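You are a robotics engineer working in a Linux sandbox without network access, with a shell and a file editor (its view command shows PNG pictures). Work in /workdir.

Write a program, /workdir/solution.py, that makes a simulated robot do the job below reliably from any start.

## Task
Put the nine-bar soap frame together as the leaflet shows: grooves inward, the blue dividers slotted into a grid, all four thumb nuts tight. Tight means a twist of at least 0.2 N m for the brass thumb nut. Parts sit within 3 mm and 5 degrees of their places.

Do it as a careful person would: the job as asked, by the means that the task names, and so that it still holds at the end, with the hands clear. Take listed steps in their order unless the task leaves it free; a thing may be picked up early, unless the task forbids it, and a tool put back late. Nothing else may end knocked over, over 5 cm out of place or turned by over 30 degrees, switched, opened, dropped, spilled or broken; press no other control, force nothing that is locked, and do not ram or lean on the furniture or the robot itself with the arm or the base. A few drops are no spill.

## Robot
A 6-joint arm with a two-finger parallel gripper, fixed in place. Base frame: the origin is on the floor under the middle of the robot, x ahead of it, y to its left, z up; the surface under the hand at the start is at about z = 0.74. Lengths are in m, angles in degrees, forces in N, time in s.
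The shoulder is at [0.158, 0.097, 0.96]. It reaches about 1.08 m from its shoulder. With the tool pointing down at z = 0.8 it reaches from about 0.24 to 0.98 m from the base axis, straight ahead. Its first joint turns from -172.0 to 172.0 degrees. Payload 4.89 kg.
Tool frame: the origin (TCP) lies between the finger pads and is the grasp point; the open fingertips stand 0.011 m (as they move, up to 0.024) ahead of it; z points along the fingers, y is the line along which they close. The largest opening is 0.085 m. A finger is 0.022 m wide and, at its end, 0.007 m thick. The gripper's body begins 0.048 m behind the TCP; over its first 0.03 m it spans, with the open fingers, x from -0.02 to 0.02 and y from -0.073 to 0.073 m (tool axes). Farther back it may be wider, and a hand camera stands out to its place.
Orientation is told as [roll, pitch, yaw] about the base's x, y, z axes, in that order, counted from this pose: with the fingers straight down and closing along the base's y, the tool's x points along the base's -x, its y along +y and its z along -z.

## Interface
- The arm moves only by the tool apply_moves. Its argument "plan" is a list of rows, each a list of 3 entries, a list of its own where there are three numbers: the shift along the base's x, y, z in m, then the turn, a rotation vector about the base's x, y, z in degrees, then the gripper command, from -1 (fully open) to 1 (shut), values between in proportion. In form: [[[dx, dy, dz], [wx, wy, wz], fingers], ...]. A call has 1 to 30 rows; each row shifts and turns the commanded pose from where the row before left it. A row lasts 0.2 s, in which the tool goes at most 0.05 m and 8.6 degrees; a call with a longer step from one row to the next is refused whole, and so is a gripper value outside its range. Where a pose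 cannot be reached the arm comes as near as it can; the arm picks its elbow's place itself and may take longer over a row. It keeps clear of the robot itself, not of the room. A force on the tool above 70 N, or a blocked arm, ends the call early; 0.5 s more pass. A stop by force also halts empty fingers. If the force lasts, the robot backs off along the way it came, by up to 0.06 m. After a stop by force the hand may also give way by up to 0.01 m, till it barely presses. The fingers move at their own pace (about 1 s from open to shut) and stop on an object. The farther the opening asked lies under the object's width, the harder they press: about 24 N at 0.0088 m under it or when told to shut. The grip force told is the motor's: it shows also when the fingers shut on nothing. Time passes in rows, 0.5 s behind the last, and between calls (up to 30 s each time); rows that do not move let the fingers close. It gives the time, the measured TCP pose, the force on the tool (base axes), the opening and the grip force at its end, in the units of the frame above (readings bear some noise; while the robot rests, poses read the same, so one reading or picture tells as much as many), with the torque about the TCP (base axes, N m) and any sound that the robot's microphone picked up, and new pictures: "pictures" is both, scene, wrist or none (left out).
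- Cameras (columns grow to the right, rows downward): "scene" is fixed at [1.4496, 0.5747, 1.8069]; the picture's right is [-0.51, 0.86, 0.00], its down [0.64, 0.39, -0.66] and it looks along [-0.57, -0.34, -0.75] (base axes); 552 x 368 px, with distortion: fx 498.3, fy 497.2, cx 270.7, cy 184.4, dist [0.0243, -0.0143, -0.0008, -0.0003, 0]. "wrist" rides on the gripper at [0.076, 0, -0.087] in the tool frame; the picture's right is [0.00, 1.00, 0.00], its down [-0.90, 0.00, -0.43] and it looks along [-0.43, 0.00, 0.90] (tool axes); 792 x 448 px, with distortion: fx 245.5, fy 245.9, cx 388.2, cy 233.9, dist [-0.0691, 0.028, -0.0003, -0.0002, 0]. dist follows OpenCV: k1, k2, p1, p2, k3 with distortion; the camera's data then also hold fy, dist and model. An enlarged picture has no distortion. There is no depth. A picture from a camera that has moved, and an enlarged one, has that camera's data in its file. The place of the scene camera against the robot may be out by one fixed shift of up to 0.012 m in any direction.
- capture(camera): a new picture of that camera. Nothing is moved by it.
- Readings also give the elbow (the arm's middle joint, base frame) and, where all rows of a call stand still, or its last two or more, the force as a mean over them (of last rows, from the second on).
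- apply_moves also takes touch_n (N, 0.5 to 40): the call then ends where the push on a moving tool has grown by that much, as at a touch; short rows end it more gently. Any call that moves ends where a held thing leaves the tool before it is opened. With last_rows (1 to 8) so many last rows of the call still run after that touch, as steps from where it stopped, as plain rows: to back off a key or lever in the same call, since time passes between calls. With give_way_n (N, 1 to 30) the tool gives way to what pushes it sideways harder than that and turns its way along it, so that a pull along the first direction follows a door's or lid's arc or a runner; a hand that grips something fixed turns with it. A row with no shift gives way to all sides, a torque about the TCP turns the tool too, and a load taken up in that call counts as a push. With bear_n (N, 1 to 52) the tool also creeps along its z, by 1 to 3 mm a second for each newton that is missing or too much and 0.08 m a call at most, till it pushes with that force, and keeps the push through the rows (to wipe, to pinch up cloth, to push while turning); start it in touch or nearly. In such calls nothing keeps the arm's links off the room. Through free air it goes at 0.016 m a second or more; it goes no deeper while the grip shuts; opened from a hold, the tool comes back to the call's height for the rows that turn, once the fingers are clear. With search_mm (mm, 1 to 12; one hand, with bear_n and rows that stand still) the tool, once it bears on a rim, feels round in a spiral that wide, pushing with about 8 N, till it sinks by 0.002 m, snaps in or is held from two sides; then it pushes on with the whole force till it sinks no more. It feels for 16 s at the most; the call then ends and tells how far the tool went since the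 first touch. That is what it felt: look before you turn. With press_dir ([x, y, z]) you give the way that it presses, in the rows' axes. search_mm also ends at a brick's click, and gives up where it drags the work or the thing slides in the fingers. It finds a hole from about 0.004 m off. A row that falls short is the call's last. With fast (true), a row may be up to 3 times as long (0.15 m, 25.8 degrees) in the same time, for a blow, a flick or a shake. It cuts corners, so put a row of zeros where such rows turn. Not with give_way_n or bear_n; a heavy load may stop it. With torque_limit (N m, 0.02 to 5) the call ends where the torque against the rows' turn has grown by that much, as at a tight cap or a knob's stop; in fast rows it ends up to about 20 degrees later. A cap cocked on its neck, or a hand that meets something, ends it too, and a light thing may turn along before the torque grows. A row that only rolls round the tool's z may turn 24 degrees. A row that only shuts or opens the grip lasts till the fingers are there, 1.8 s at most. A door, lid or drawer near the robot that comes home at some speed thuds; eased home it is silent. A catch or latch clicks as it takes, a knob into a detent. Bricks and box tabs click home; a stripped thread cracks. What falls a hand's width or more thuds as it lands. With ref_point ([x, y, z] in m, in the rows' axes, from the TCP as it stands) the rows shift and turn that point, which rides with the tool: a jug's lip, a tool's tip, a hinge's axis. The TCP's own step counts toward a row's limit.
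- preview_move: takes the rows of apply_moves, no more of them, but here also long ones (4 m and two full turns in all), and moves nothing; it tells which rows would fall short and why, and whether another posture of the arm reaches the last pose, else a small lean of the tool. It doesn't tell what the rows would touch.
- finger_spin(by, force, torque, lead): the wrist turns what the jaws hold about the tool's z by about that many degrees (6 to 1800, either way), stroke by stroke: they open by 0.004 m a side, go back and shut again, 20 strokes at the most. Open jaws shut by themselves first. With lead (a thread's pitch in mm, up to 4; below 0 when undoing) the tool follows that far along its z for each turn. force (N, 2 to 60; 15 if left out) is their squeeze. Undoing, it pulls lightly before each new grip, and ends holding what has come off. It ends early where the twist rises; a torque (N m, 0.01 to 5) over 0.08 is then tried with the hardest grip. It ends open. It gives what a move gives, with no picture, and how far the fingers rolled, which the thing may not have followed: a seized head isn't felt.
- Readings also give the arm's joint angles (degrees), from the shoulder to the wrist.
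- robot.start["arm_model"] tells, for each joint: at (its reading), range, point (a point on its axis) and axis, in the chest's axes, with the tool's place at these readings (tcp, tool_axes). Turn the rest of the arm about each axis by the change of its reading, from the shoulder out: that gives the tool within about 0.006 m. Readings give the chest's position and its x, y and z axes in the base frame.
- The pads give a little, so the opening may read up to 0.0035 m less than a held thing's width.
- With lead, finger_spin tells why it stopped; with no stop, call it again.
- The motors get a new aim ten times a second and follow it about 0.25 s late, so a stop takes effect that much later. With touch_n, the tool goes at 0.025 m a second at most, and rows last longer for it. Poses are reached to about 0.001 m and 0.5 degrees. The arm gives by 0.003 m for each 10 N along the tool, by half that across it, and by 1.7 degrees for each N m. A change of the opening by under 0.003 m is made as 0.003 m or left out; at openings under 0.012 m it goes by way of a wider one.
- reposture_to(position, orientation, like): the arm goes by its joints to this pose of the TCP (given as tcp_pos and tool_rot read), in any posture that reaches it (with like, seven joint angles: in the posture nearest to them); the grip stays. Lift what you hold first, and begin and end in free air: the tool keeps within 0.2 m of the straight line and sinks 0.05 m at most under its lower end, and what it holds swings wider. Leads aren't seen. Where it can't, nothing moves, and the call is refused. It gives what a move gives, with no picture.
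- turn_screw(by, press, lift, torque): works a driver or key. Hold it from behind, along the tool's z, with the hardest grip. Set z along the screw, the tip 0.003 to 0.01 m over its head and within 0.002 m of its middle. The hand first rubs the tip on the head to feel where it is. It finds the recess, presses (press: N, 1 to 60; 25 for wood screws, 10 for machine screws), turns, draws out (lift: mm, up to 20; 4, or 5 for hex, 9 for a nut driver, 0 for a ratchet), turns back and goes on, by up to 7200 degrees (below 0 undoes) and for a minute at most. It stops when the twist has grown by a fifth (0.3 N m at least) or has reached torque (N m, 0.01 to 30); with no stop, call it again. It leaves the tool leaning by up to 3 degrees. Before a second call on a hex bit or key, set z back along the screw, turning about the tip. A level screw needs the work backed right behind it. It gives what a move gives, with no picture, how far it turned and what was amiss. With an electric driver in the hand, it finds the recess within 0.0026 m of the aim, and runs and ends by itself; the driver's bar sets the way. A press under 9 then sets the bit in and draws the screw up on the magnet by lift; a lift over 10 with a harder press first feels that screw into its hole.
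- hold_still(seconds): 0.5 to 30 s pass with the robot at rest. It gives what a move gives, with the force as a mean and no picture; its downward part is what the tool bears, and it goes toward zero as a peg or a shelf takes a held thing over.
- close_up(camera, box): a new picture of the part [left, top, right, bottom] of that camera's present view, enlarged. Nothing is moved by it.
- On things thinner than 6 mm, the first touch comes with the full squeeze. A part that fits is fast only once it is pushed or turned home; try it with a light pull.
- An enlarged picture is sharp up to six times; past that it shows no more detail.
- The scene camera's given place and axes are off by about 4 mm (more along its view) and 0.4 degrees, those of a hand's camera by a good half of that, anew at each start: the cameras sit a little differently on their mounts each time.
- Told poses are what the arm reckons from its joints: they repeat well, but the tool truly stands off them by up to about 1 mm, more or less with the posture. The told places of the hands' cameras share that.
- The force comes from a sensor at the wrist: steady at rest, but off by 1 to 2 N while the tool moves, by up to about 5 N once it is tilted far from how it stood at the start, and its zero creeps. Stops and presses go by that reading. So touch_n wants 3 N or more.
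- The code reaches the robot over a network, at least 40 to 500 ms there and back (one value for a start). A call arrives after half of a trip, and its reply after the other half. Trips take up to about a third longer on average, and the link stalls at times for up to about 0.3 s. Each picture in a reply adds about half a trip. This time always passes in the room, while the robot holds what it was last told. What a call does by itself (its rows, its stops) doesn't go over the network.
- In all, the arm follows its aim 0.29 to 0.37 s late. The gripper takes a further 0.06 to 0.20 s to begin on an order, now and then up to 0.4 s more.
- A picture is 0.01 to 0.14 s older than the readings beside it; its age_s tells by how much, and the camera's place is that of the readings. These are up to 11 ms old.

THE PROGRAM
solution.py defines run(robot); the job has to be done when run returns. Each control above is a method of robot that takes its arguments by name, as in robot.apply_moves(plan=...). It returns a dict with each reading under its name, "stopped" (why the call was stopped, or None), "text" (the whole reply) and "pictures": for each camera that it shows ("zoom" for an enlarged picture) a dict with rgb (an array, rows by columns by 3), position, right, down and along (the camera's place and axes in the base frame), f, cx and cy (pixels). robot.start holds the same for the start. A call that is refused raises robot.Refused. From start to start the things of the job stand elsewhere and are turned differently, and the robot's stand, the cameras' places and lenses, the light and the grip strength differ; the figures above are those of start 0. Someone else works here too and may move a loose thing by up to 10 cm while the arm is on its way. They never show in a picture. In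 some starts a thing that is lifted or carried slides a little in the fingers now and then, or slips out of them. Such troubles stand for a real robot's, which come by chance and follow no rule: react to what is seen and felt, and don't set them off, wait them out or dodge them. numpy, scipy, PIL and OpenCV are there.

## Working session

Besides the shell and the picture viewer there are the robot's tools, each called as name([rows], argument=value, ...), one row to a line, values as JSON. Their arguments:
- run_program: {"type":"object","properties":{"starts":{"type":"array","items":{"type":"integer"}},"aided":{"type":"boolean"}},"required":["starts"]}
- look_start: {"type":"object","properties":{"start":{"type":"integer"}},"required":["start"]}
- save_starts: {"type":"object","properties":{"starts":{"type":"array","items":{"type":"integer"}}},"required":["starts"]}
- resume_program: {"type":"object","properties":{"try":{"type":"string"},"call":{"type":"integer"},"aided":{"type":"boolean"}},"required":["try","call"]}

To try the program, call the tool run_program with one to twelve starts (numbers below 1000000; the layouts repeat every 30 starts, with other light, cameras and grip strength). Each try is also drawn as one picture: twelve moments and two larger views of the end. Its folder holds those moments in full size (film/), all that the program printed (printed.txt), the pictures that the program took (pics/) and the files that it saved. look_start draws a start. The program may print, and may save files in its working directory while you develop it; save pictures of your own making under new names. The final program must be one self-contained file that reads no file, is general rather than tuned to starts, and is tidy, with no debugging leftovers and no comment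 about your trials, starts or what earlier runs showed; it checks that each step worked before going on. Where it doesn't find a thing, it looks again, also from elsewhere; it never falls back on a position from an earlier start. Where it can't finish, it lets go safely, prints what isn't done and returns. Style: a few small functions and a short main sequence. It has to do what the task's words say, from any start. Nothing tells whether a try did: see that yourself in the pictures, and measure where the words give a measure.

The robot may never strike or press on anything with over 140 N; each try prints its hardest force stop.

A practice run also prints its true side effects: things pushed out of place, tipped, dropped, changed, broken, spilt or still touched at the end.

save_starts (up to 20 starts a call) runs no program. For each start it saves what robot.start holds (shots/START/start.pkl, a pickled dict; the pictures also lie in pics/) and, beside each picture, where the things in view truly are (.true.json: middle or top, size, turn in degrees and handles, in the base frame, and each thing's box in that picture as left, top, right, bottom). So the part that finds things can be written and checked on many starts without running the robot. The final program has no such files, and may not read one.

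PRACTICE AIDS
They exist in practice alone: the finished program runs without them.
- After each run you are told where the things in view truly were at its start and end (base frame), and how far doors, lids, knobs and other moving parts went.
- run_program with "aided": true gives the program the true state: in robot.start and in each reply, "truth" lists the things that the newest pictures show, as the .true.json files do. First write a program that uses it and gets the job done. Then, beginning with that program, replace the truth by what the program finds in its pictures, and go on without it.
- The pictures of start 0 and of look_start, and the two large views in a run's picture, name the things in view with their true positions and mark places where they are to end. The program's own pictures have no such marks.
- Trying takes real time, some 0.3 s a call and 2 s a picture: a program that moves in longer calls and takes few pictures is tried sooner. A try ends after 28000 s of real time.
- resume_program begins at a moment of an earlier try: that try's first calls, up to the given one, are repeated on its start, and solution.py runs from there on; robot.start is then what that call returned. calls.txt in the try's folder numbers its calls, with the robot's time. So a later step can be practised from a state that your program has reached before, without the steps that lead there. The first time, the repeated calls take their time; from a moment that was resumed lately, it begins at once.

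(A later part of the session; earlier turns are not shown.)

```bash
cd /workdir; ls; ls runs | tail -5; head -c 1500 solution.py; wc -l solution.py; cat dev/x_inject.py
```

```text
carries.py
dev
lay.py
lg.sh
mont.py
nutturn.py
pic_at.py
pics
runs
shots
slides.py
solution.py
start0
summ.py
summ.txt
truthlib.py
026_start2
026_start25
026_start3
026_start4
026_start7
"""Assembles the nine-bar soap frame: long walls, end walls, dividers, thumb nuts.

Every part is found by fitting its known edges to camera pictures. Poses are 4x4 matrices in the
robot's base frame; a part's own frame lies in the middle of its top face, x along its length and
y toward its grooves.
"""
import re
from collections import Counter
from dataclasses import dataclass
from functools import lru_cache
from itertools import product

import cv2
import numpy as np
from scipy.ndimage import gaussian_filter1d, map_coordinates
from scipy.optimize import least_squares
from scipy.spatial import cKDTree
from scipy.spatial.transform import Rotation

MM = 0.001
TABLE_Z = 0.74
UP = np.array([0.0, 0.0, 1.0])


# ---------------------------------------------------------------- poses

def pose(position=(0, 0, 0), turn=(0, 0, 0)):
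    """The pose with this position and this rotation vector in degrees."""
    matrix = np.eye(4)
    matrix[:3, :3] = Rotation.from_rotvec(turn, degrees=True).as_matrix()
    matrix[:3, 3] = position
    return matrix


def level(x, y, z, yaw=0.0):
    return pose((x, y, z), (0, 0, yaw))


def moved(matrix, shift, turn=(0, 0, 0)):
    """The pose shifted, and turned about its own origin, along the base's axes."""
    return pose(place_of(matrix) + shift, turn) @ pose(-place_of(matrix)) @ matrix


def place_of(matrix):
    return matrix[:3, 3]


def turn_of(matrix):
    return Rotation.from_matrix(matrix[:3, :3]).as_rotvec(degrees=True)


def yaw_of(matrix)2003 solution.py
import traceback as _tb
def _inject(bench, rng, pending, lo=0.2):
    """pending: list of shapes for which the next carry is cut by a drop."""
    arm, travel = bench.arm, bench.travel
    def wrapped_travel(goal):
        names = [f.name for f in _tb.extract_stack()]
        part = bench.held
        if part and part.shape in pending and ('hover' in names or 'carry_round' in names and rng.random() < .3):
            pending.remove(part.shape); follow = arm.follow
            def cut(poses, **o):
                n = int(rng.integers(int(lo * (len(poses) - 2)), len(poses) - 1)); poses = (poses + 3 * poses[-1:])[:n + 3]
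                follow(poses, n * [0] + 3 * [part.width + 3 * MM]); follow(3 * poses[-1:], 3 * [0])
                note('INJECTED', part.shape.name, place_of(arm.tool), 'in base', carry(inverse(bench.base.pose), place_of(arm.tool)) / MM); return 'injected'
            arm.follow = cut
            try: travel(goal)
            finally: del arm.follow
        travel(goal)
    bench.travel = wrapped_travel
def _force_drag(bench, shapes):
    global plan
    real = plan; home = [place_of(p.pose) for p in bench.loose]
    def biased(bench, part):
        stray = part in bench.loose and (min(np.linalg.norm(place_of(part.pose) - h) for h in home) > .01 or not is_level(part.pose))
        if stray and part.shape in shapes:
            shapes.remove(part.shape); note('FORCED drag'); drag_clear(bench, part); raise Trouble('forced drag')
        price, grasp = real(bench, part)
        return price - 800 * stray, grasp
    plan = biased
def _nut_role(bench, rng):
    install(bench, LONG_WALL); wall = bench.fitted[0]; free = bench.free_seats
    mine = [s for s in NUT.seats if s[1, 3] * wall.seat[1, 3] > 0]; allowed = {NUT: mine[:1]}
    bench.free_seats = lambda shape: [s for s in free(shape) if any(s is m for m in allowed.get(shape, ()))]
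    bench.missing = lambda shape: len(free(shape)) - len(bench.waiting(shape)) - (bench.held is not None and bench.held.shape is shape)
    pending, drags = [NUT], [NUT] * int(rng.random() < .5) + [LONG_WALL] * int(rng.random() < .6)
    _inject(bench, rng, pending, .4); _force_drag(bench, drags)
    def step(shape):
        try: complete(bench, shape); note('DONE', shape.name); print('DONE', shape.name)
        except Trouble as t: note('GAVE UP', t); print('GAVE UP', t); withdraw(bench); bench.held = None; return False
        return True
    if not step(NUT): allowed[NUT] = []; bench.loose = [p for p in bench.loose]
    allowed[NUT] = allowed[NUT] + mine[1:]
    seat_pose = bench.seat_pose; a = rng.random() * 6.28; off = [rng.choice([1.5, 2.5, 3.0]) * MM * np.array([np.cos(a), np.sin(a), 0])]
    note('OFFSET', off[0] / MM)
    bench.seat_pose = lambda shape, seat: moved(seat_pose(shape, seat), off[0]) if shape is NUT and 'hover' in [f.name for f in _tb.extract_stack()] else seat_pose(shape, seat)
    low = lower_nut
    def once(*a):
        try: return low(*a)
        finally: off[0] = 0 * off[0]
    globals()['lower_nut'] = once
    if not step(NUT): allowed[NUT] = []
    allowed[LONG_WALL] = LONG_WALL.seats; pending.append(LONG_WALL); _inject(bench, rng, pending, 0)
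    step(LONG_WALL)
def _div_role(bench, rng):
    pending = []; _inject(bench, rng, pending, 0.1)
    for shape in KIT[:4]:
        if shape in DIVIDERS: pending.append(shape)
        try: complete(bench, shape); note('DONE', shape.name); print('DONE', shape.name)
        except Trouble as t: note('GAVE UP', t); print('GAVE UP', t); return
def _one_wall(bench):
    for _ in range(4):
        try: install(bench, LONG_WALL); break
        except Trouble as t: note('TROUBLE', t); start_afresh(bench)
    wall = bench.fitted[0]; free = bench.free_seats
    mine = [s for s in NUT.seats if s[1, 3] * wall.seat[1, 3] > 0]; allowed = {NUT: mine[:1]}
    bench.free_seats = lambda shape: [s for s in free(shape) if any(s is m for m in allowed.get(shape, ()))]
    bench.missing = lambda shape: len(free(shape)) - len(bench.waiting(shape)) - (bench.held is not None and bench.held.shape is shape)
    return mine, allowed
def _side_role(bench, rng):
    global stances
    mine, allowed = _one_wall(bench); _force_drag(bench, []); real = stances
    for k in (1, 2):
        allowed[NUT] = mine[:k]
        try:
            stances = lambda shape: [(0, p) for price, p in real(shape) if price == 100]
            try: pick(bench, NUT); set_down(bench)
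            finally: stances = real
            note('ON SIDE')
        except Trouble as t: note('TROUBLE', t); start_afresh(bench)
        try: complete(bench, NUT); note('DONE'); print('DONE')
        except Trouble as t: note('GAVE UP', t); print('GAVE UP', t); return
def _torque_role(bench, rng):
    mine, allowed = _one_wall(bench); arm = bench.arm; spin = arm.spin
    def truth():
        r = arm.robot.close_up(camera='wrist', box=[300, 150, 480, 300]); th = r['truth']; th = th if isinstance(th, list) else th['things']
        return [t['yaw'] for t in th if 'nut' in t['name'] and t['centre'][2] > .8]
    def gentle(degrees, torque):
        note('YAW', truth())
        if torque == TIGHT:
            arm.set_opening(0); arm.follow(3 * [arm.aim]); note('ZERO', arm.reply['wrist_torque'], arm.reply['gripper_force'])
            for k in range(16):
                arm.follow([arm.aim @ pose(turn=(0, 0, 2))] * 3); note('STEP', k, arm.reply['tool_rot'][2], arm.reply['wrist_torque'][2], truth())
            arm.set_opening(.04); arm.follow(3 * [arm.aim]); note('OPEN', arm.reply['wrist_torque'], truth())
            return torque
        return torque if spin(degrees, 0.07) else 0
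    arm.spin = gentle
    install(bench, NUT)
def run(robot):
    rng = np.random.default_rng(int(abs(robot.start['tcp_pos'][0]) * 1e4) + SEED)
    bench = Bench(_Logged(robot)); bench.survey()
    ROLES[min(ROLES, key=lambda k: np.linalg.norm(np.subtract(k, robot.start['tcp_pos'])))](bench, rng)
    withdraw(bench)
SEED = 2
ROLES = {(0.4578, -0.2142, 1.0078): _div_role, (0.3322, -0.3855, 1.0167): _div_role, (0.3744, 0.3829, 0.9937): _div_role, (0.4571, -0.0833, 1.0022): _div_role, (0.5512, 0.1006, 1.0791): _div_role, (0.5317, 0.1759, 1.0386): _div_role, (0.4654, -0.0952, 1.0657): _div_role, (0.4704, -0.3277, 1.0839): _div_role, (0.4329, -0.2693, 1.0633): _side_role, (0.4881, 0.2454, 1.0107): _side_role, (0.3818, 0.3551, 1.0392): _side_role, (0.5314, 0.178, 1.0101): _torque_role}
```

run_program(starts=[0,5,6,12,13,14,19,21,7,20,28,4], aided=true)

```text
start 0: the program ran to its end; ended at 3610 s after 873 calls; force stops 0; side effects: none; picture: runs/027_start0/film.png
truly, at the start (base frame, m): frame base middle [0.694, 0.068, 0.779], turned 177.0 degrees; long wall middle [0.903, 0.129, 0.765], turned 93.0 degrees; end wall middle [0.893, -0.103, 0.765], turned 176.0 degrees; long divider strip middle [0.485, 0.083, 0.78], turned -94.0 degrees; short divider strip middle [0.418, 0.088, 0.78], turned -94.0 degrees; long wall middle [1.004, 0.155, 0.765], turned 68.0 degrees; end wall middle [0.422, -0.074, 0.765], turned 11.0 degrees; long divider strip middle [0.451, 0.086, 0.78], turned -94.0 degrees; short divider strip middle [0.384, 0.091, 0.78], turned -94.0 degrees; brass thumb nut middle [0.743, 0.214, 0.748], turned -160.0 degrees; brass thumb nut middle [0.446, 0.251, 0.748], turned 159.0 degrees; brass thumb nut middle [0.576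, 0.263, 0.748], turned 24.0 degrees; brass thumb nut middle [0.509, 0.245, 0.748], turned 71.0 degrees; leaflet middle [0.652, -0.242, 0.873], turned -179.0 degrees; divider holder middle [0.434, 0.087, 0.752], turned 176.0 degrees
truly, at the end (base frame, m): frame base middle [0.694, 0.068, 0.779], turned 177.0 degrees; long wall middle [0.69, -0.02, 0.781], turned -3.0 degrees; end wall middle [0.582, 0.076, 0.781], turned -93.0 degrees; long divider strip middle [0.698, 0.096, 0.788], turned 176.0 degrees; short divider strip middle [0.669, 0.068, 0.825], turned -98.0 degrees; long wall middle [0.7, 0.157, 0.781], turned 177.0 degrees; end wall middle [0.808, 0.063, 0.781], turned 87.0 degrees; long divider strip middle [0.693, 0.044, 0.788], turned 177.0 degrees; short divider strip middle [0.916, 0.013, 0.741], turned 89.0 degrees; brass thumb nut middle [0.743, 0.214, 0.748], turned -160.0 degrees; brass thumb nut middle [0.446, 0.251, 0.748], turned 159.0 degrees; brass thumb nut middle [0.576, 0.263, 0.748], turned 24.0 degrees; brass thumb nut middle [0.509, 0.245, 0.748], turned 71.0 degrees; leaflet middle [0.652, -0.242, 0.873], turned -179.0 degrees; divider holder middle [0.436, 0.087, 0.752], turned 176.0 degrees
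DONE long wall
DONE end wall
Trouble: the arm was stopped on its way: injected
DONE long divider
Trouble: the arm was stopped on its way: injected
Trouble: the short divider does not go into its place
Trouble: the arm was stopped on its way: stopped in row 5: the held thing left the tool; the commanded pose is now the measured one
Trouble: the short divider lay where it could not be grasped
Trouble: the fingers did not get hold of the short divider
Trouble: the short divider lay where it could not be grasped
Trouble: the fingers did not get hold of the short divider
Trouble: the arm was stopped on its way: stopped in row 1: the held thing left the tool; the commanded pose is now the measured one
Trouble: the fingers did not get hold of the short divider
Trouble: the fingers did not get hold of the short divider
Trouble: the short divider lay where it could not be grasped
Trouble: the fingers did not get hold of the short divider
GAVE UP the short dividers are not all in place

start 5: the program ran to its end; ended at 1946 s after 549 calls; force stops 0; side effects: none; picture: runs/027_start5/film.png
truly, at the start (base frame, m): frame base middle [0.756, -0.099, 0.779], turned 179.0 degrees; long wall middle [0.941, -0.094, 0.765], turned 90.0 degrees; end wall middle [0.979, -0.201, 0.765], turned -91.0 degrees; long divider strip middle [0.546, -0.098, 0.78], turned -90.0 degrees; short divider strip middle [0.479, -0.098, 0.78], turned -90.0 degrees; long wall middle [1.061, -0.116, 0.765], turned 109.0 degrees; end wall middle [0.521, -0.25, 0.765], turned -3.0 degrees; long divider strip middle [0.512, -0.098, 0.78], turned -90.0 degrees; short divider strip middle [0.445, -0.098, 0.78], turned -90.0 degrees; brass thumb nut middle [0.719, 0.066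, 0.748], turned -41.0 degrees; brass thumb nut middle [0.713, -0.248, 0.748], turned 172.0 degrees; brass thumb nut middle [0.564, 0.048, 0.748], turned -140.0 degrees; brass thumb nut middle [0.628, 0.061, 0.748], turned -100.0 degrees; leaflet middle [0.694, -0.395, 0.873], turned 178.0 degrees; divider holder middle [0.495, -0.098, 0.752], turned -180.0 degrees
truly, at the end (base frame, m): frame base middle [0.756, -0.099, 0.779], turned 179.0 degrees; long wall middle [0.755, -0.188, 0.781], turned -1.0 degrees; end wall middle [0.869, -0.103, 0.781], turned 89.0 degrees; long divider strip middle [0.562, -0.291, 0.741], turned -78.0 degrees; short divider strip middle [0.446, -0.103, 0.78], turned -100.0 degrees; long wall middle [0.757, -0.012, 0.781], turned 179.0 degrees; end wall middle [0.644, -0.098, 0.781], turned -91.0 degrees; long divider strip middle [0.757, -0.126, 0.788], turned 179.0 degrees; short divider strip middle [0.412, -0.097, 0.78], turned -100.0 degrees; brass thumb nut middle [0.719, 0.066, 0.748], turned -41.0 degrees; brass thumb nut middle [0.713, -0.248, 0.748], turned 172.0 degrees; brass thumb nut middle [0.564, 0.048, 0.748], turned -140.0 degrees; brass thumb nut middle [0.628, 0.061, 0.748], turned -100.0 degrees; leaflet middle [0.719, -0.469, 0.873], turned -170.0 degrees; divider holder middle [0.463, -0.107, 0.752], turned 170.0 degrees
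Trouble: the arm was stopped on its way: stopped in row 5: the held thing left the tool; the commanded pose is now the measured one
DONE long wall
DONE end wall
Trouble: the arm was stopped on its way: injected
Trouble: the long divider lay where it could not be grasped
Trouble: the long divider lay where it could not be grasped
Trouble: the long divider lay where it could not be grasped
Trouble: the fingers did not get hold of the long divider
Trouble: the long divider is no longer in the hand
Trouble: the long divider lay where it could not be grasped
Trouble: the long divider is no longer in the hand
Trouble: the fingers did not get hold of the long divider
Trouble: the long divider lay where it could not be grasped
GAVE UP the long dividers are not all in place

start 6: the program ran to its end; ended at 990 s after 324 calls; force stops 0; side effects: none; picture: runs/027_start6/film.png
truly, at the start (base frame, m): frame base middle [0.795, 0.003, 0.779], turned -175.0 degrees; long wall middle [1.002, -0.016, 0.765], turned 92.0 degrees; end wall middle [0.839, -0.181, 0.765], turned -21.0 degrees; long divider strip middle [0.58, -0.007, 0.78], turned -81.0 degrees; short divider strip middle [0.514, -0.018, 0.78], turned -81.0 degrees; long wall middle [1.054, 0.029, 0.765], turned 87.0 degrees; end wall middle [0.649, -0.18, 0.765], turned -158.0 degrees; long divider strip middle [0.546, -0.013, 0.78], turned -81.0 degrees; short divider strip middle [0.48, -0.024, 0.78], turned -81.0 degrees; brass thumb nut middle [0.831, 0.178, 0.748], turned 92.0 degrees; brass thumb nut middle [0.895, 0.17, 0.748], turned 93.0 degrees; brass thumb nut middle [0.568, 0.151, 0.748], turned -60.0 degrees; brass thumb nut middle [0.639, 0.153, 0.748], turned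 118.0 degrees
truly, at the end (base frame, m): frame base middle [0.795, 0.003, 0.779], turned -175.0 degrees; long wall middle [0.801, -0.086, 0.781], turned 5.0 degrees; end wall middle [0.907, 0.01, 0.781], turned 94.0 degrees; long divider strip middle [0.793, 0.028, 0.788], turned 4.0 degrees; short divider strip middle [0.83, 0.005, 0.788], turned 94.0 degrees; long wall middle [0.788, 0.091, 0.781], turned -175.0 degrees; end wall middle [0.683, -0.006, 0.781], turned -86.0 degrees; long divider strip middle [0.797, -0.024, 0.788], turned 4.0 degrees; short divider strip middle [0.76, 0.0, 0.788], turned -86.0 degrees; brass thumb nut middle [0.831, 0.178, 0.748], turned 92.0 degrees; brass thumb nut middle [0.895, 0.17, 0.748], turned 93.0 degrees; brass thumb nut middle [0.568, 0.151, 0.748], turned -60.0 degrees; brass thumb nut middle [0.639, 0.153, 0.748], turned 118.0 degrees; divider holder middle [0.532, -0.015, 0.752], turned -171.0 degrees; leaflet middle [0.788, -0.346, 0.873], turned -179.0 degrees
DONE long wall
DONE end wall
Trouble: the arm was stopped on its way: injected
DONE long divider
Trouble: the arm was stopped on its way: injected
DONE short divider

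start 12: the program ran to its end; ended at 1537 s after 349 calls; force stops 0; side effects: none; picture: runs/027_start12/film.png
truly, at the start (base frame, m): frame base middle [0.726, 0.035, 0.779], turned -179.0 degrees; long wall middle [0.941, 0.055, 0.765], turned 102.0 degrees; end wall middle [0.901, -0.139, 0.765], turned -162.0 degrees; long divider strip middle [0.528, 0.017, 0.78], turned -88.0 degrees; short divider strip middle [0.461, 0.015, 0.78], turned -88.0 degrees; long wall middle [1.107, 0.02, 0.765], turned 91.0 degrees; end wall middle [0.706, -0.132, 0.765], turned -20.0 degrees; long divider strip middle [0.494, 0.016, 0.78], turned -88.0 degrees; short divider strip middle [0.427, 0.014, 0.78], turned -88.0 degrees; brass thumb nut middle [0.832, 0.226, 0.748], turned 88.0 degrees; brass thumb nut middle [0.774, 0.186, 0.748], turned -131.0 degrees; brass thumb nut middle [0.447, 0.178, 0.748], turned -26.0 degrees; brass thumb nut middle [0.635, 0.184, 0.748], turned -47.0 degrees; divider holder middle [0.477, 0.016, 0.752], turned -178.0 degrees; leaflet middle [0.694, -0.294, 0.873], turned -178.0 degrees
truly, at the end (base frame, m): frame base middle [0.726, 0.035, 0.779], turned -179.0 degrees; long wall middle [0.728, -0.053, 0.781], turned 1.0 degrees; end wall middle [0.839, 0.037, 0.781], turned 91.0 degrees; long divider strip middle [0.584, 0.004, 0.799], turned -110.0 degrees; short divider strip middle [0.461, 0.015, 0.78], turned -88.0 degrees; long wall middle [0.724, 0.123, 0.781], turned -179.0 degrees; end wall middle [0.614, 0.032, 0.781], turned -89.0 degrees; long divider strip middle [0.728, 0.009, 0.788], turned -179.0 degrees; short divider strip middle [0.427, 0.014, 0.78], turned -88.0 degrees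; brass thumb nut middle [0.832, 0.226, 0.748], turned 88.0 degrees; brass thumb nut middle [0.774, 0.186, 0.748], turned -131.0 degrees; brass thumb nut middle [0.447, 0.178, 0.748], turned -26.0 degrees; brass thumb nut middle [0.635, 0.184, 0.748], turned -47.0 degrees; leaflet middle [0.694, -0.294, 0.873], turned -178.0 degrees
DONE long wall
DONE end wall
Trouble: the arm was stopped on its way: injected
Trouble: no long divider is to be seen
Trouble: no long divider is to be seen
Trouble: no long divider is to be seen
Trouble: no long divider is to be seen
Trouble: no long divider is to be seen
GAVE UP the long dividers are not all in place

start 13: the program ran to its end; ended at 1048 s after 342 calls; force stops 0; side effects: none; picture: runs/027_start13/film.png
truly, at the start (base frame, m): frame base middle [0.69, -0.003, 0.779], turned 180.0 degrees; long wall middle [0.89, 0.002, 0.765], turned 90.0 degrees; end wall middle [0.756, -0.155, 0.765], turned -8.0 degrees; long divider strip middle [0.481, -0.048, 0.78], turned -83.0 degrees; short divider strip middle [0.415, -0.056, 0.78], turned -83.0 degrees; long wall middle [0.965, 0.013, 0.765], turned -96.0 degrees; end wall middle [0.822, -0.228, 0.765], turned 174.0 degrees; long divider strip middle [0.448, -0.052, 0.78], turned -83.0 degrees; short divider strip middle [0.381, -0.06, 0.78], turned -83.0 degrees; brass thumb nut middle [0.779, 0.149, 0.748], turned 96.0 degrees; brass thumb nut middle [0.843, 0.141, 0.748], turned 144.0 degrees; brass thumb nut middle [0.694, 0.144, 0.748], turned 129.0 degrees; brass thumb nut middle [0.514, 0.133, 0.748], turned -135.0 degrees; divider holder middle [0.431, -0.054, 0.752], turned -173.0 degrees
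truly, at the end (base frame, m): frame base middle [0.69, -0.003, 0.779], turned 180.0 degrees; long wall middle [0.691, -0.091, 0.781], turned 0.0 degrees; end wall middle [0.804, -0.003, 0.781], turned 90.0 degrees; long divider strip middle [0.691, 0.023, 0.788], turned 0.0 degrees; short divider strip middle [0.726, -0.003, 0.788], turned -90.0 degrees; long wall middle [0.691, 0.086, 0.781], turned -180.0 degrees; end wall middle [0.578, -0.003, 0.781], turned -90.0 degrees; long divider strip middle [0.691, -0.029, 0.788], turned 180.0 degrees; short divider strip middle [0.656, -0.003, 0.788], turned -90.0 degrees; brass thumb nut middle [0.779, 0.149, 0.748], turned 96.0 degrees; brass thumb nut middle [0.843, 0.141, 0.748], turned 144.0 degrees; brass thumb nut middle [0.694, 0.144, 0.748], turned 129.0 degrees; brass thumb nut middle [0.514, 0.133, 0.748], turned -135.0 degrees; divider holder middle [0.433, -0.054, 0.752], turned -173.0 degrees; leaflet middle [0.664, -0.367, 0.873], turned -178.0 degrees
DONE long wall
DONE end wall
Trouble: the long divider is no longer in the hand
Trouble: the arm was stopped on its way: injected
DONE long divider
Trouble: the arm was stopped on its way: injected
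DONE short divider

start 14: the program ran to its end; ended at 1180 s after 350 calls; force stops 0; side effects: none; picture: runs/027_start14/film.png
truly, at the start (base frame, m): frame base middle [0.729, 0.095, 0.779], turned -177.0 degrees; long wall middle [0.941, 0.14, 0.765], turned 96.0 degrees; end wall middle [0.879, -0.072, 0.765], turned 4.0 degrees; long divider strip middle [0.524, 0.105, 0.78], turned -85.0 degrees; short divider strip middle [0.457, 0.099, 0.78], turned -85.0 degrees; long wall middle [1.047, 0.104, 0.765], turned 70.0 degrees; end wall middle [0.694, -0.068, 0.765], turned -9.0 degrees; long divider strip middle [0.49, 0.102, 0.78], turned -85.0 degrees; short divider strip middle [0.423, 0.096, 0.78], turned -85.0 degrees; brass thumb nut middle [0.551, 0.25, 0.748], turned -63.0 degrees; brass thumb nut middle [0.825, 0.263, 0.748], turned -61.0 degrees; brass thumb nut middle [0.682, 0.268, 0.748], turned 80.0 degrees; brass thumb nut middle [0.73, 0.257, 0.748], turned 96.0 degrees; divider holder middle [0.473, 0.1, 0.752], turned -175.0 degrees
truly, at the end (base frame, m): frame base middle [0.729, 0.095, 0.779], turned -177.0 degrees; long wall middle [0.734, 0.006, 0.781], turned 3.0 degrees; end wall middle [0.843, 0.099, 0.781], turned 93.0 degrees; long divider strip middle [0.728, 0.086, 0.783], turned -153.0 degrees; short divider strip middle [0.457, 0.099, 0.78], turned -85.0 degrees; long wall middle [0.726, 0.183, 0.781], turned -177.0 degrees; end wall middle [0.617, 0.09, 0.781], turned -87.0 degrees; long divider strip middle [0.49, 0.102, 0.78], turned -85.0 degrees; short divider strip middle [0.423, 0.096, 0.78], turned -85.0 degrees; brass thumb nut middle [0.551, 0.25, 0.748], turned -63.0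 degrees; brass thumb nut middle [0.825, 0.263, 0.748], turned -61.0 degrees; brass thumb nut middle [0.682, 0.268, 0.748], turned 80.0 degrees; brass thumb nut middle [0.73, 0.257, 0.748], turned 96.0 degrees; divider holder middle [0.473, 0.1, 0.752], turned -175.0 degrees; leaflet middle [0.678, -0.246, 0.873], turned -170.0 degrees
DONE long wall
DONE end wall
Trouble: the arm was stopped on its way: injected
Trouble: the fingers did not get hold of the long divider
Trouble: the fingers did not get hold of the long divider
Trouble: the long divider lay where it could not be grasped
Trouble: the fingers did not get hold of the long divider
Trouble: the fingers did not get hold of the long divider
Trouble: the long divider lay where it could not be grasped
Trouble: the fingers did not get hold of the long divider
GAVE UP the long dividers are not all in place

start 19: the program ran to its end; ended at 2042 s after 617 calls; force stops 0; side effects: none; picture: runs/027_start19/film.png
truly, at the start (base frame, m): frame base middle [0.646, 0.278, 0.779], turned -45.0 degrees; long wall middle [0.518, 0.419, 0.765], turned -138.0 degrees; end wall middle [0.627, 0.571, 0.765], turned 129.0 degrees; long divider strip middle [0.754, 0.08, 0.78], turned 48.0 degrees; short divider strip middle [0.804, 0.035, 0.78], turned 48.0 degrees; long wall middle [0.451, 0.439, 0.765], turned -131.0 degrees; end wall middle [0.755, 0.402, 0.765], turned 112.0 degrees; long divider strip middle [0.779, 0.057, 0.78], turned 48.0 degrees; short divider strip middle [0.829, 0.013, 0.78], turned 48.0 degrees; brass thumb nut middle [0.426, 0.558, 0.748], turned 115.0 degrees; brass thumb nut middle [0.465, 0.27, 0.748], turned 160.0 degrees; brass thumb nut middle [0.586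, 0.127, 0.748], turned -153.0 degrees; brass thumb nut middle [0.639, 0.056, 0.748], turned -47.0 degrees
truly, at the end (base frame, m): frame base middle [0.646, 0.278, 0.779], turned -45.0 degrees; long wall middle [0.707, 0.341, 0.781], turned 135.0 degrees; end wall middle [0.565, 0.357, 0.781], turned -135.0 degrees; long divider strip middle [0.664, 0.296, 0.788], turned 135.0 degrees; short divider strip middle [0.67, 0.253, 0.788], turned 45.0 degrees; long wall middle [0.582, 0.216, 0.781], turned -45.0 degrees; end wall middle [0.725, 0.199, 0.781], turned 45.0 degrees; long divider strip middle [0.626, 0.26, 0.788], turned 135.0 degrees; short divider strip middle [0.864, 0.213, 0.741], turned 55.0 degrees; brass thumb nut middle [0.465, 0.27, 0.748], turned 160.0 degrees; brass thumb nut middle [0.586, 0.127, 0.748], turned -153.0 degrees; brass thumb nut middle [0.639, 0.056, 0.748], turned -47.0 degrees; divider holder middle [0.837, 0.037, 0.752], turned -57.0 degrees; leaflet middle [0.836, 0.595, 0.873], turned -40.0 degrees
DONE long wall
DONE end wall
Trouble: the arm was stopped on its way: injected
DONE long divider
Trouble: the arm was stopped on its way: injected
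Trouble: the short divider lay where it could not be grasped
Trouble: the fingers met something on their way to the short divider
Trouble: the short divider lay where it could not be grasped
Trouble: the fingers met something on their way to the short divider
Trouble: the fingers met something on their way to the short divider
Trouble: the short divider lay where it could not be grasped
Trouble: the short divider is no longer where it was seen
Trouble: the fingers did not get hold of the short divider
Trouble: the short divider lay where it could not be grasped
Trouble: the fingers did not get hold of the short divider
Trouble: the arm was stopped on its way: stopped in row 1: the held thing left the tool; the commanded pose is now the measured one
Trouble: the fingers did not get hold of the short divider
Trouble: the fingers did not get hold of the short divider
Trouble: the short divider lay where it could not be grasped
GAVE UP the short dividers are not all in place

start 21: the program ran to its end; ended at 2611 s after 663 calls; force stops 0; side effects: bm cross1 on the floor; picture: runs/027_start21/film.png
truly, at the start (base frame, m): frame base middle [0.417, -0.572, 0.779], turned -144.0 degrees; long wall middle [0.553, -0.403, 0.765], turned 137.0 degrees; end wall middle [0.622, -0.653, 0.765], turned 41.0 degrees; long divider strip middle [0.249, -0.716, 0.78], turned -49.0 degrees; short divider strip middle [0.199, -0.76, 0.78], turned -49.0 degrees; long wall middle [0.612, -0.355, 0.765], turned 137.0 degrees; end wall middle [0.4, -0.821, 0.765], turned -125.0 degrees; long divider strip middle [0.224, -0.739, 0.78], turned -49.0 degrees; short divider strip middle [0.173, -0.782, 0.78], turned -49.0 degrees; brass thumb nut middle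 [0.581, -0.221, 0.748], turned -119.0 degrees; brass thumb nut middle [0.361, -0.405, 0.748], turned -157.0 degrees; brass thumb nut middle [0.325, -0.443, 0.748], turned -23.0 degrees; brass thumb nut middle [0.238, -0.534, 0.748], turned 117.0 degrees; rose clay soap bar middle [0.628, -0.164, 0.77], turned -134.0 degrees; rose clay soap bar middle [0.673, -0.204, 0.77], turned -137.0 degrees; rose clay soap bar middle [0.718, -0.243, 0.77], turned -136.0 degrees
truly, at the end (base frame, m): frame base middle [0.417, -0.572, 0.779], turned -144.0 degrees; long wall middle [0.365, -0.5, 0.781], turned -144.0 degrees; end wall middle [0.327, -0.639, 0.781], turned -53.0 degrees; long divider strip middle [0.401, -0.551, 0.788], turned 37.0 degrees; short divider strip middle [0.389, -0.592, 0.788], turned -53.0 degrees; long wall middle [0.47, -0.642, 0.781], turned 36.0 degrees; end wall middle [0.508, -0.504, 0.781], turned 127.0 degrees; long divider strip middle [0.433, -0.592, 0.788], turned 37.0 degrees; brass thumb nut middle [0.581, -0.221, 0.748], turned -119.0 degrees; brass thumb nut middle [0.361, -0.405, 0.748], turned -157.0 degrees; brass thumb nut middle [0.325, -0.443, 0.748], turned -23.0 degrees; brass thumb nut middle [0.238, -0.534, 0.748], turned 117.0 degrees; leaflet middle [0.702, -0.788, 0.873], turned -132.0 degrees
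DONE long wall
DONE end wall
Trouble: the arm was stopped on its way: injected
Trouble: the fingers did not get hold of the long divider
Trouble: the fingers met something on their way to the long divider
DONE long divider
Trouble: the arm was stopped on its way: injected
Trouble: the short divider is no longer where it was seen
Trouble: the short divider lay where it could not be grasped
Trouble: the short divider lay where it could not be grasped
Trouble: the fingers did not get hold of the short divider
Trouble: the fingers did not get hold of the short divider
Trouble: the short divider lay where it could not be grasped
Trouble: no short divider is to be seen
Trouble: no short divider is to be seen
Trouble: no short divider is to be seen
Trouble: no short divider is to be seen
Trouble: no short divider is to be seen
GAVE UP the short dividers are not all in place

start 7: the program ran to its end; ended at 934 s after 216 calls; force stops 0; side effects: none; picture: runs/027_start7/film.png
truly, at the start (base frame, m): frame base middle [0.817, 0.056, 0.779], turned -169.0 degrees; long wall middle [1.033, 0.042, 0.765], turned -94.0 degrees; end wall middle [0.913, -0.113, 0.765], turned 5.0 degrees; long divider strip middle [0.588, -0.036, 0.78], turned -79.0 degrees; short divider strip middle [0.523, -0.049, 0.78], turned -79.0 degrees; long wall middle [1.106, -0.024, 0.765], turned -83.0 degrees; end wall middle [0.729, -0.127, 0.765], turned -22.0 degrees; long divider strip middle [0.555, -0.043, 0.78], turned -79.0 degrees; short divider strip middle [0.489, -0.056, 0.78], turned -79.0 degrees; brass thumb nut middle [0.527, 0.1, 0.748], turned 43.0 degrees; brass thumb nut middle [0.823, 0.22, 0.748], turned 88.0 degrees; brass thumb nut middle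 [0.606, 0.184, 0.748], turned -74.0 degrees; brass thumb nut middle [0.475, 0.201, 0.748], turned -35.0 degrees; divider holder middle [0.538, -0.046, 0.752], turned -169.0 degrees
truly, at the end (base frame, m): frame base middle [0.817, 0.055, 0.779], turned -169.0 degrees; long wall middle [0.834, -0.031, 0.781], turned 11.0 degrees; end wall middle [0.913, -0.113, 0.765], turned 5.0 degrees; long divider strip middle [0.588, -0.036, 0.78], turned -79.0 degrees; short divider strip middle [0.523, -0.049, 0.78], turned -79.0 degrees; long wall middle [1.106, -0.024, 0.765], turned -83.0 degrees; end wall middle [0.729, -0.127, 0.765], turned -22.0 degrees; long divider strip middle [0.555, -0.043, 0.78], turned -79.0 degrees; short divider strip middle [0.489, -0.056, 0.78], turned -79.0 degrees; brass thumb nut middle [0.962, -0.006, 0.814], turned 11.0 degrees; brass thumb nut middle [0.705, -0.056, 0.814], turned -15.0 degrees; brass thumb nut middle [0.609, 0.186, 0.748], turned 106.0 degrees; brass thumb nut middle [0.476, 0.203, 0.748], turned -126.0 degrees; leaflet middle [0.829, -0.302, 0.873], turned -176.0 degrees; divider holder middle [0.538, -0.046, 0.752], turned -169.0 degrees; rose clay soap bar middle [1.231, 0.13, 0.77], turned 178.0 degrees
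DONE
DONE

start 20: the program ran to its end; ended at 963 s after 252 calls; force stops 0; side effects: none; picture: runs/027_start20/film.png
truly, at the start (base frame, m): frame base middle [0.75, -0.075, 0.779], turned 171.0 degrees; long wall middle [0.94, -0.048, 0.765], turned 90.0 degrees; end wall middle [0.825, -0.253, 0.765], turned 165.0 degrees; long divider strip middle [0.53, -0.058, 0.78], turned -88.0 degrees; short divider strip middle [0.463, -0.06, 0.78], turned -88.0 degrees; long wall middle [1.024, -0.11, 0.765], turned -70.0 degrees; end wall middle [0.593, -0.279, 0.765], turned -172.0 degrees; long divider strip middle [0.496, -0.059, 0.78], turned -88.0 degrees; short divider strip middle [0.429, -0.062, 0.78], turned -88.0 degrees; brass thumb nut middle [0.752, 0.109, 0.748], turned -82.0 degrees; brass thumb nut middle [0.594, 0.116, 0.748], turned -12.0 degrees; brass thumb nut middle [0.705, 0.114, 0.748], turned 14.0 degrees; brass thumb nut middle [0.525, 0.11, 0.748], turned -158.0 degrees; divider holder middle [0.479, -0.06, 0.752], turned -178.0 degrees
truly, at the end (base frame, m): frame base middle [0.75, -0.075, 0.779], turned 171.0 degrees; long wall middle [0.737, -0.163, 0.781], turned -9.0 degrees; end wall middle [0.825, -0.253, 0.765], turned 165.0 degrees; long divider strip middle [0.53, -0.058, 0.78], turned -88.0 degrees; short divider strip middle [0.463, -0.06, 0.78], turned -88.0 degrees; long wall middle [1.024, -0.11, 0.765], turned -70.0 degrees; end wall middle [0.593, -0.279, 0.765], turned -172.0 degrees; long divider strip middle [0.496, -0.059, 0.78], turned -88.0 degrees; short divider strip middle [0.429, -0.062, 0.78], turned -88.0 degrees; brass thumb nut middle [0.865, -0.182, 0.814], turned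 169.0 degrees; brass thumb nut middle [0.595, 0.115, 0.748], turned 16.0 degrees; brass thumb nut middle [0.607, -0.141, 0.814], turned 34.0 degrees; brass thumb nut middle [0.527, 0.11, 0.748], turned -45.0 degrees; leaflet middle [0.76, -0.423, 0.873], turned 177.0 degrees; divider holder middle [0.479, -0.06, 0.752], turned -178.0 degrees; rose clay soap bar middle [1.179, -0.09, 0.77], turned -178.0 degrees
DONE
DONE

start 28: the program ran to its end; ended at 882 s after 216 calls; force stops 0; side effects: none; picture: runs/027_start28/film.png
truly, at the start (base frame, m): frame base middle [0.582, 0.216, 0.779], turned -47.0 degrees; long wall middle [0.472, 0.356, 0.765], turned -135.0 degrees; end wall middle [0.696, 0.341, 0.765], turned -73.0 degrees; long divider strip middle [0.719, 0.098, 0.78], turned 46.0 degrees; short divider strip middle [0.767, 0.051, 0.78], turned 46.0 degrees; long wall middle [0.379, 0.36, 0.765], turned -138.0 degrees; end wall middle [0.836, 0.223, 0.765], turned -60.0 degrees; long divider strip middle [0.744, 0.074, 0.78], turned 46.0 degrees; short divider strip middle [0.791, 0.028, 0.78], turned 46.0 degrees; brass thumb nut middle [0.371, 0.455, 0.748], turned 173.0 degrees; brass thumb nut middle [0.509, 0.089, 0.748], turned 125.0 degrees; brass thumb nut middle [0.39, 0.179, 0.748], turned 145.0 degrees; brass thumb nut middle [0.598, -0.048, 0.748], turned 43.0 degrees; rose clay soap bar middle [0.243, 0.506, 0.77], turned -46.0 degrees; rose clay soap bar middle [0.204, 0.461, 0.77], turned -47.0 degrees; rose clay soap bar middle [0.29, 0.544, 0.77], turned -43.0 degrees
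truly, at the end (base frame, m): frame base middle [0.582, 0.215, 0.779], turned -47.0 degrees; long wall middle [0.518, 0.155, 0.781], turned -47.0 degrees; end wall middle [0.696, 0.341, 0.765], turned -73.0 degrees; long divider strip middle [0.719, 0.098, 0.78], turned 46.0 degrees; short divider strip middle [0.767, 0.051, 0.78], turned 46.0 degrees; long wall middle [0.379, 0.36, 0.765], turned -138.0 degrees; end wall middle [0.836, 0.223, 0.765], turned -60.0 degrees; long divider strip middle [0.744, 0.074, 0.78], turned 46.0 degrees; short divider strip middle [0.791, 0.028, 0.78], turned 46.0 degrees; brass thumb nut middle [0.606, 0.059, 0.814], turned 88.0 degrees; brass thumb nut middle [0.51, 0.09, 0.748], turned 105.0 degrees; brass thumb nut middle [0.39, 0.179, 0.748], turned 145.0 degrees; brass thumb nut middle [0.428, 0.251, 0.814], turned 58.0 degrees; divider holder middle [0.756, 0.062, 0.752], turned -44.0 degrees; leaflet middle [0.862, 0.43, 0.873], turned -39.0 degrees
DONE
DONE

start 4: the program ran to its end; ended at 392 s after 114 calls; force stops 0; side effects: none; picture: runs/027_start4/film.png
truly, at the start (base frame, m): frame base middle [0.79, 0.047, 0.779], turned 180.0 degrees; long wall middle [1.001, 0.067, 0.765], turned 92.0 degrees; end wall middle [0.857, -0.106, 0.765], turned -1.0 degrees; long divider strip middle [0.596, 0.051, 0.78], turned -99.0 degrees; short divider strip middle [0.53, 0.062, 0.78], turned -99.0 degrees; long wall middle [1.076, 0.061, 0.765], turned 76.0 degrees; end wall middle [0.579, -0.124, 0.765], turned -8.0 degrees; long divider strip middle [0.562, 0.057, 0.78], turned -99.0 degrees; short divider strip middle [0.496, 0.067, 0.78], turned -99.0 degrees; brass thumb nut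 middle [0.768, 0.198, 0.748], turned -169.0 degrees; brass thumb nut middle [0.701, 0.208, 0.748], turned 100.0 degrees; brass thumb nut middle [0.853, 0.206, 0.748], turned 1.0 degrees; brass thumb nut middle [0.581, 0.231, 0.748], turned 140.0 degrees; divider holder middle [0.546, 0.059, 0.752], turned 171.0 degrees
truly, at the end (base frame, m): frame base middle [0.79, 0.047, 0.779], turned 180.0 degrees; long wall middle [0.79, -0.04, 0.781], turned 0.0 degrees; end wall middle [0.857, -0.106, 0.765], turned -1.0 degrees; long divider strip middle [0.596, 0.051, 0.78], turned -99.0 degrees; short divider strip middle [0.53, 0.062, 0.78], turned -99.0 degrees; long wall middle [1.076, 0.061, 0.765], turned 76.0 degrees; end wall middle [0.579, -0.124, 0.765], turned -8.0 degrees; long divider strip middle [0.562, 0.057, 0.78], turned -99.0 degrees; short divider strip middle [0.496, 0.067, 0.78], turned -99.0 degrees; brass thumb nut middle [0.768, 0.198, 0.748], turned -169.0 degrees; brass thumb nut middle [0.701, 0.208, 0.748], turned 100.0 degrees; brass thumb nut middle [0.853, 0.206, 0.748], turned 1.0 degrees; brass thumb nut middle [0.658, -0.04, 0.814], turned 134.0 degrees; divider holder middle [0.546, 0.059, 0.752], turned 171.0 degrees; leaflet middle [0.789, -0.287, 0.873], turned 173.0 degrees
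```

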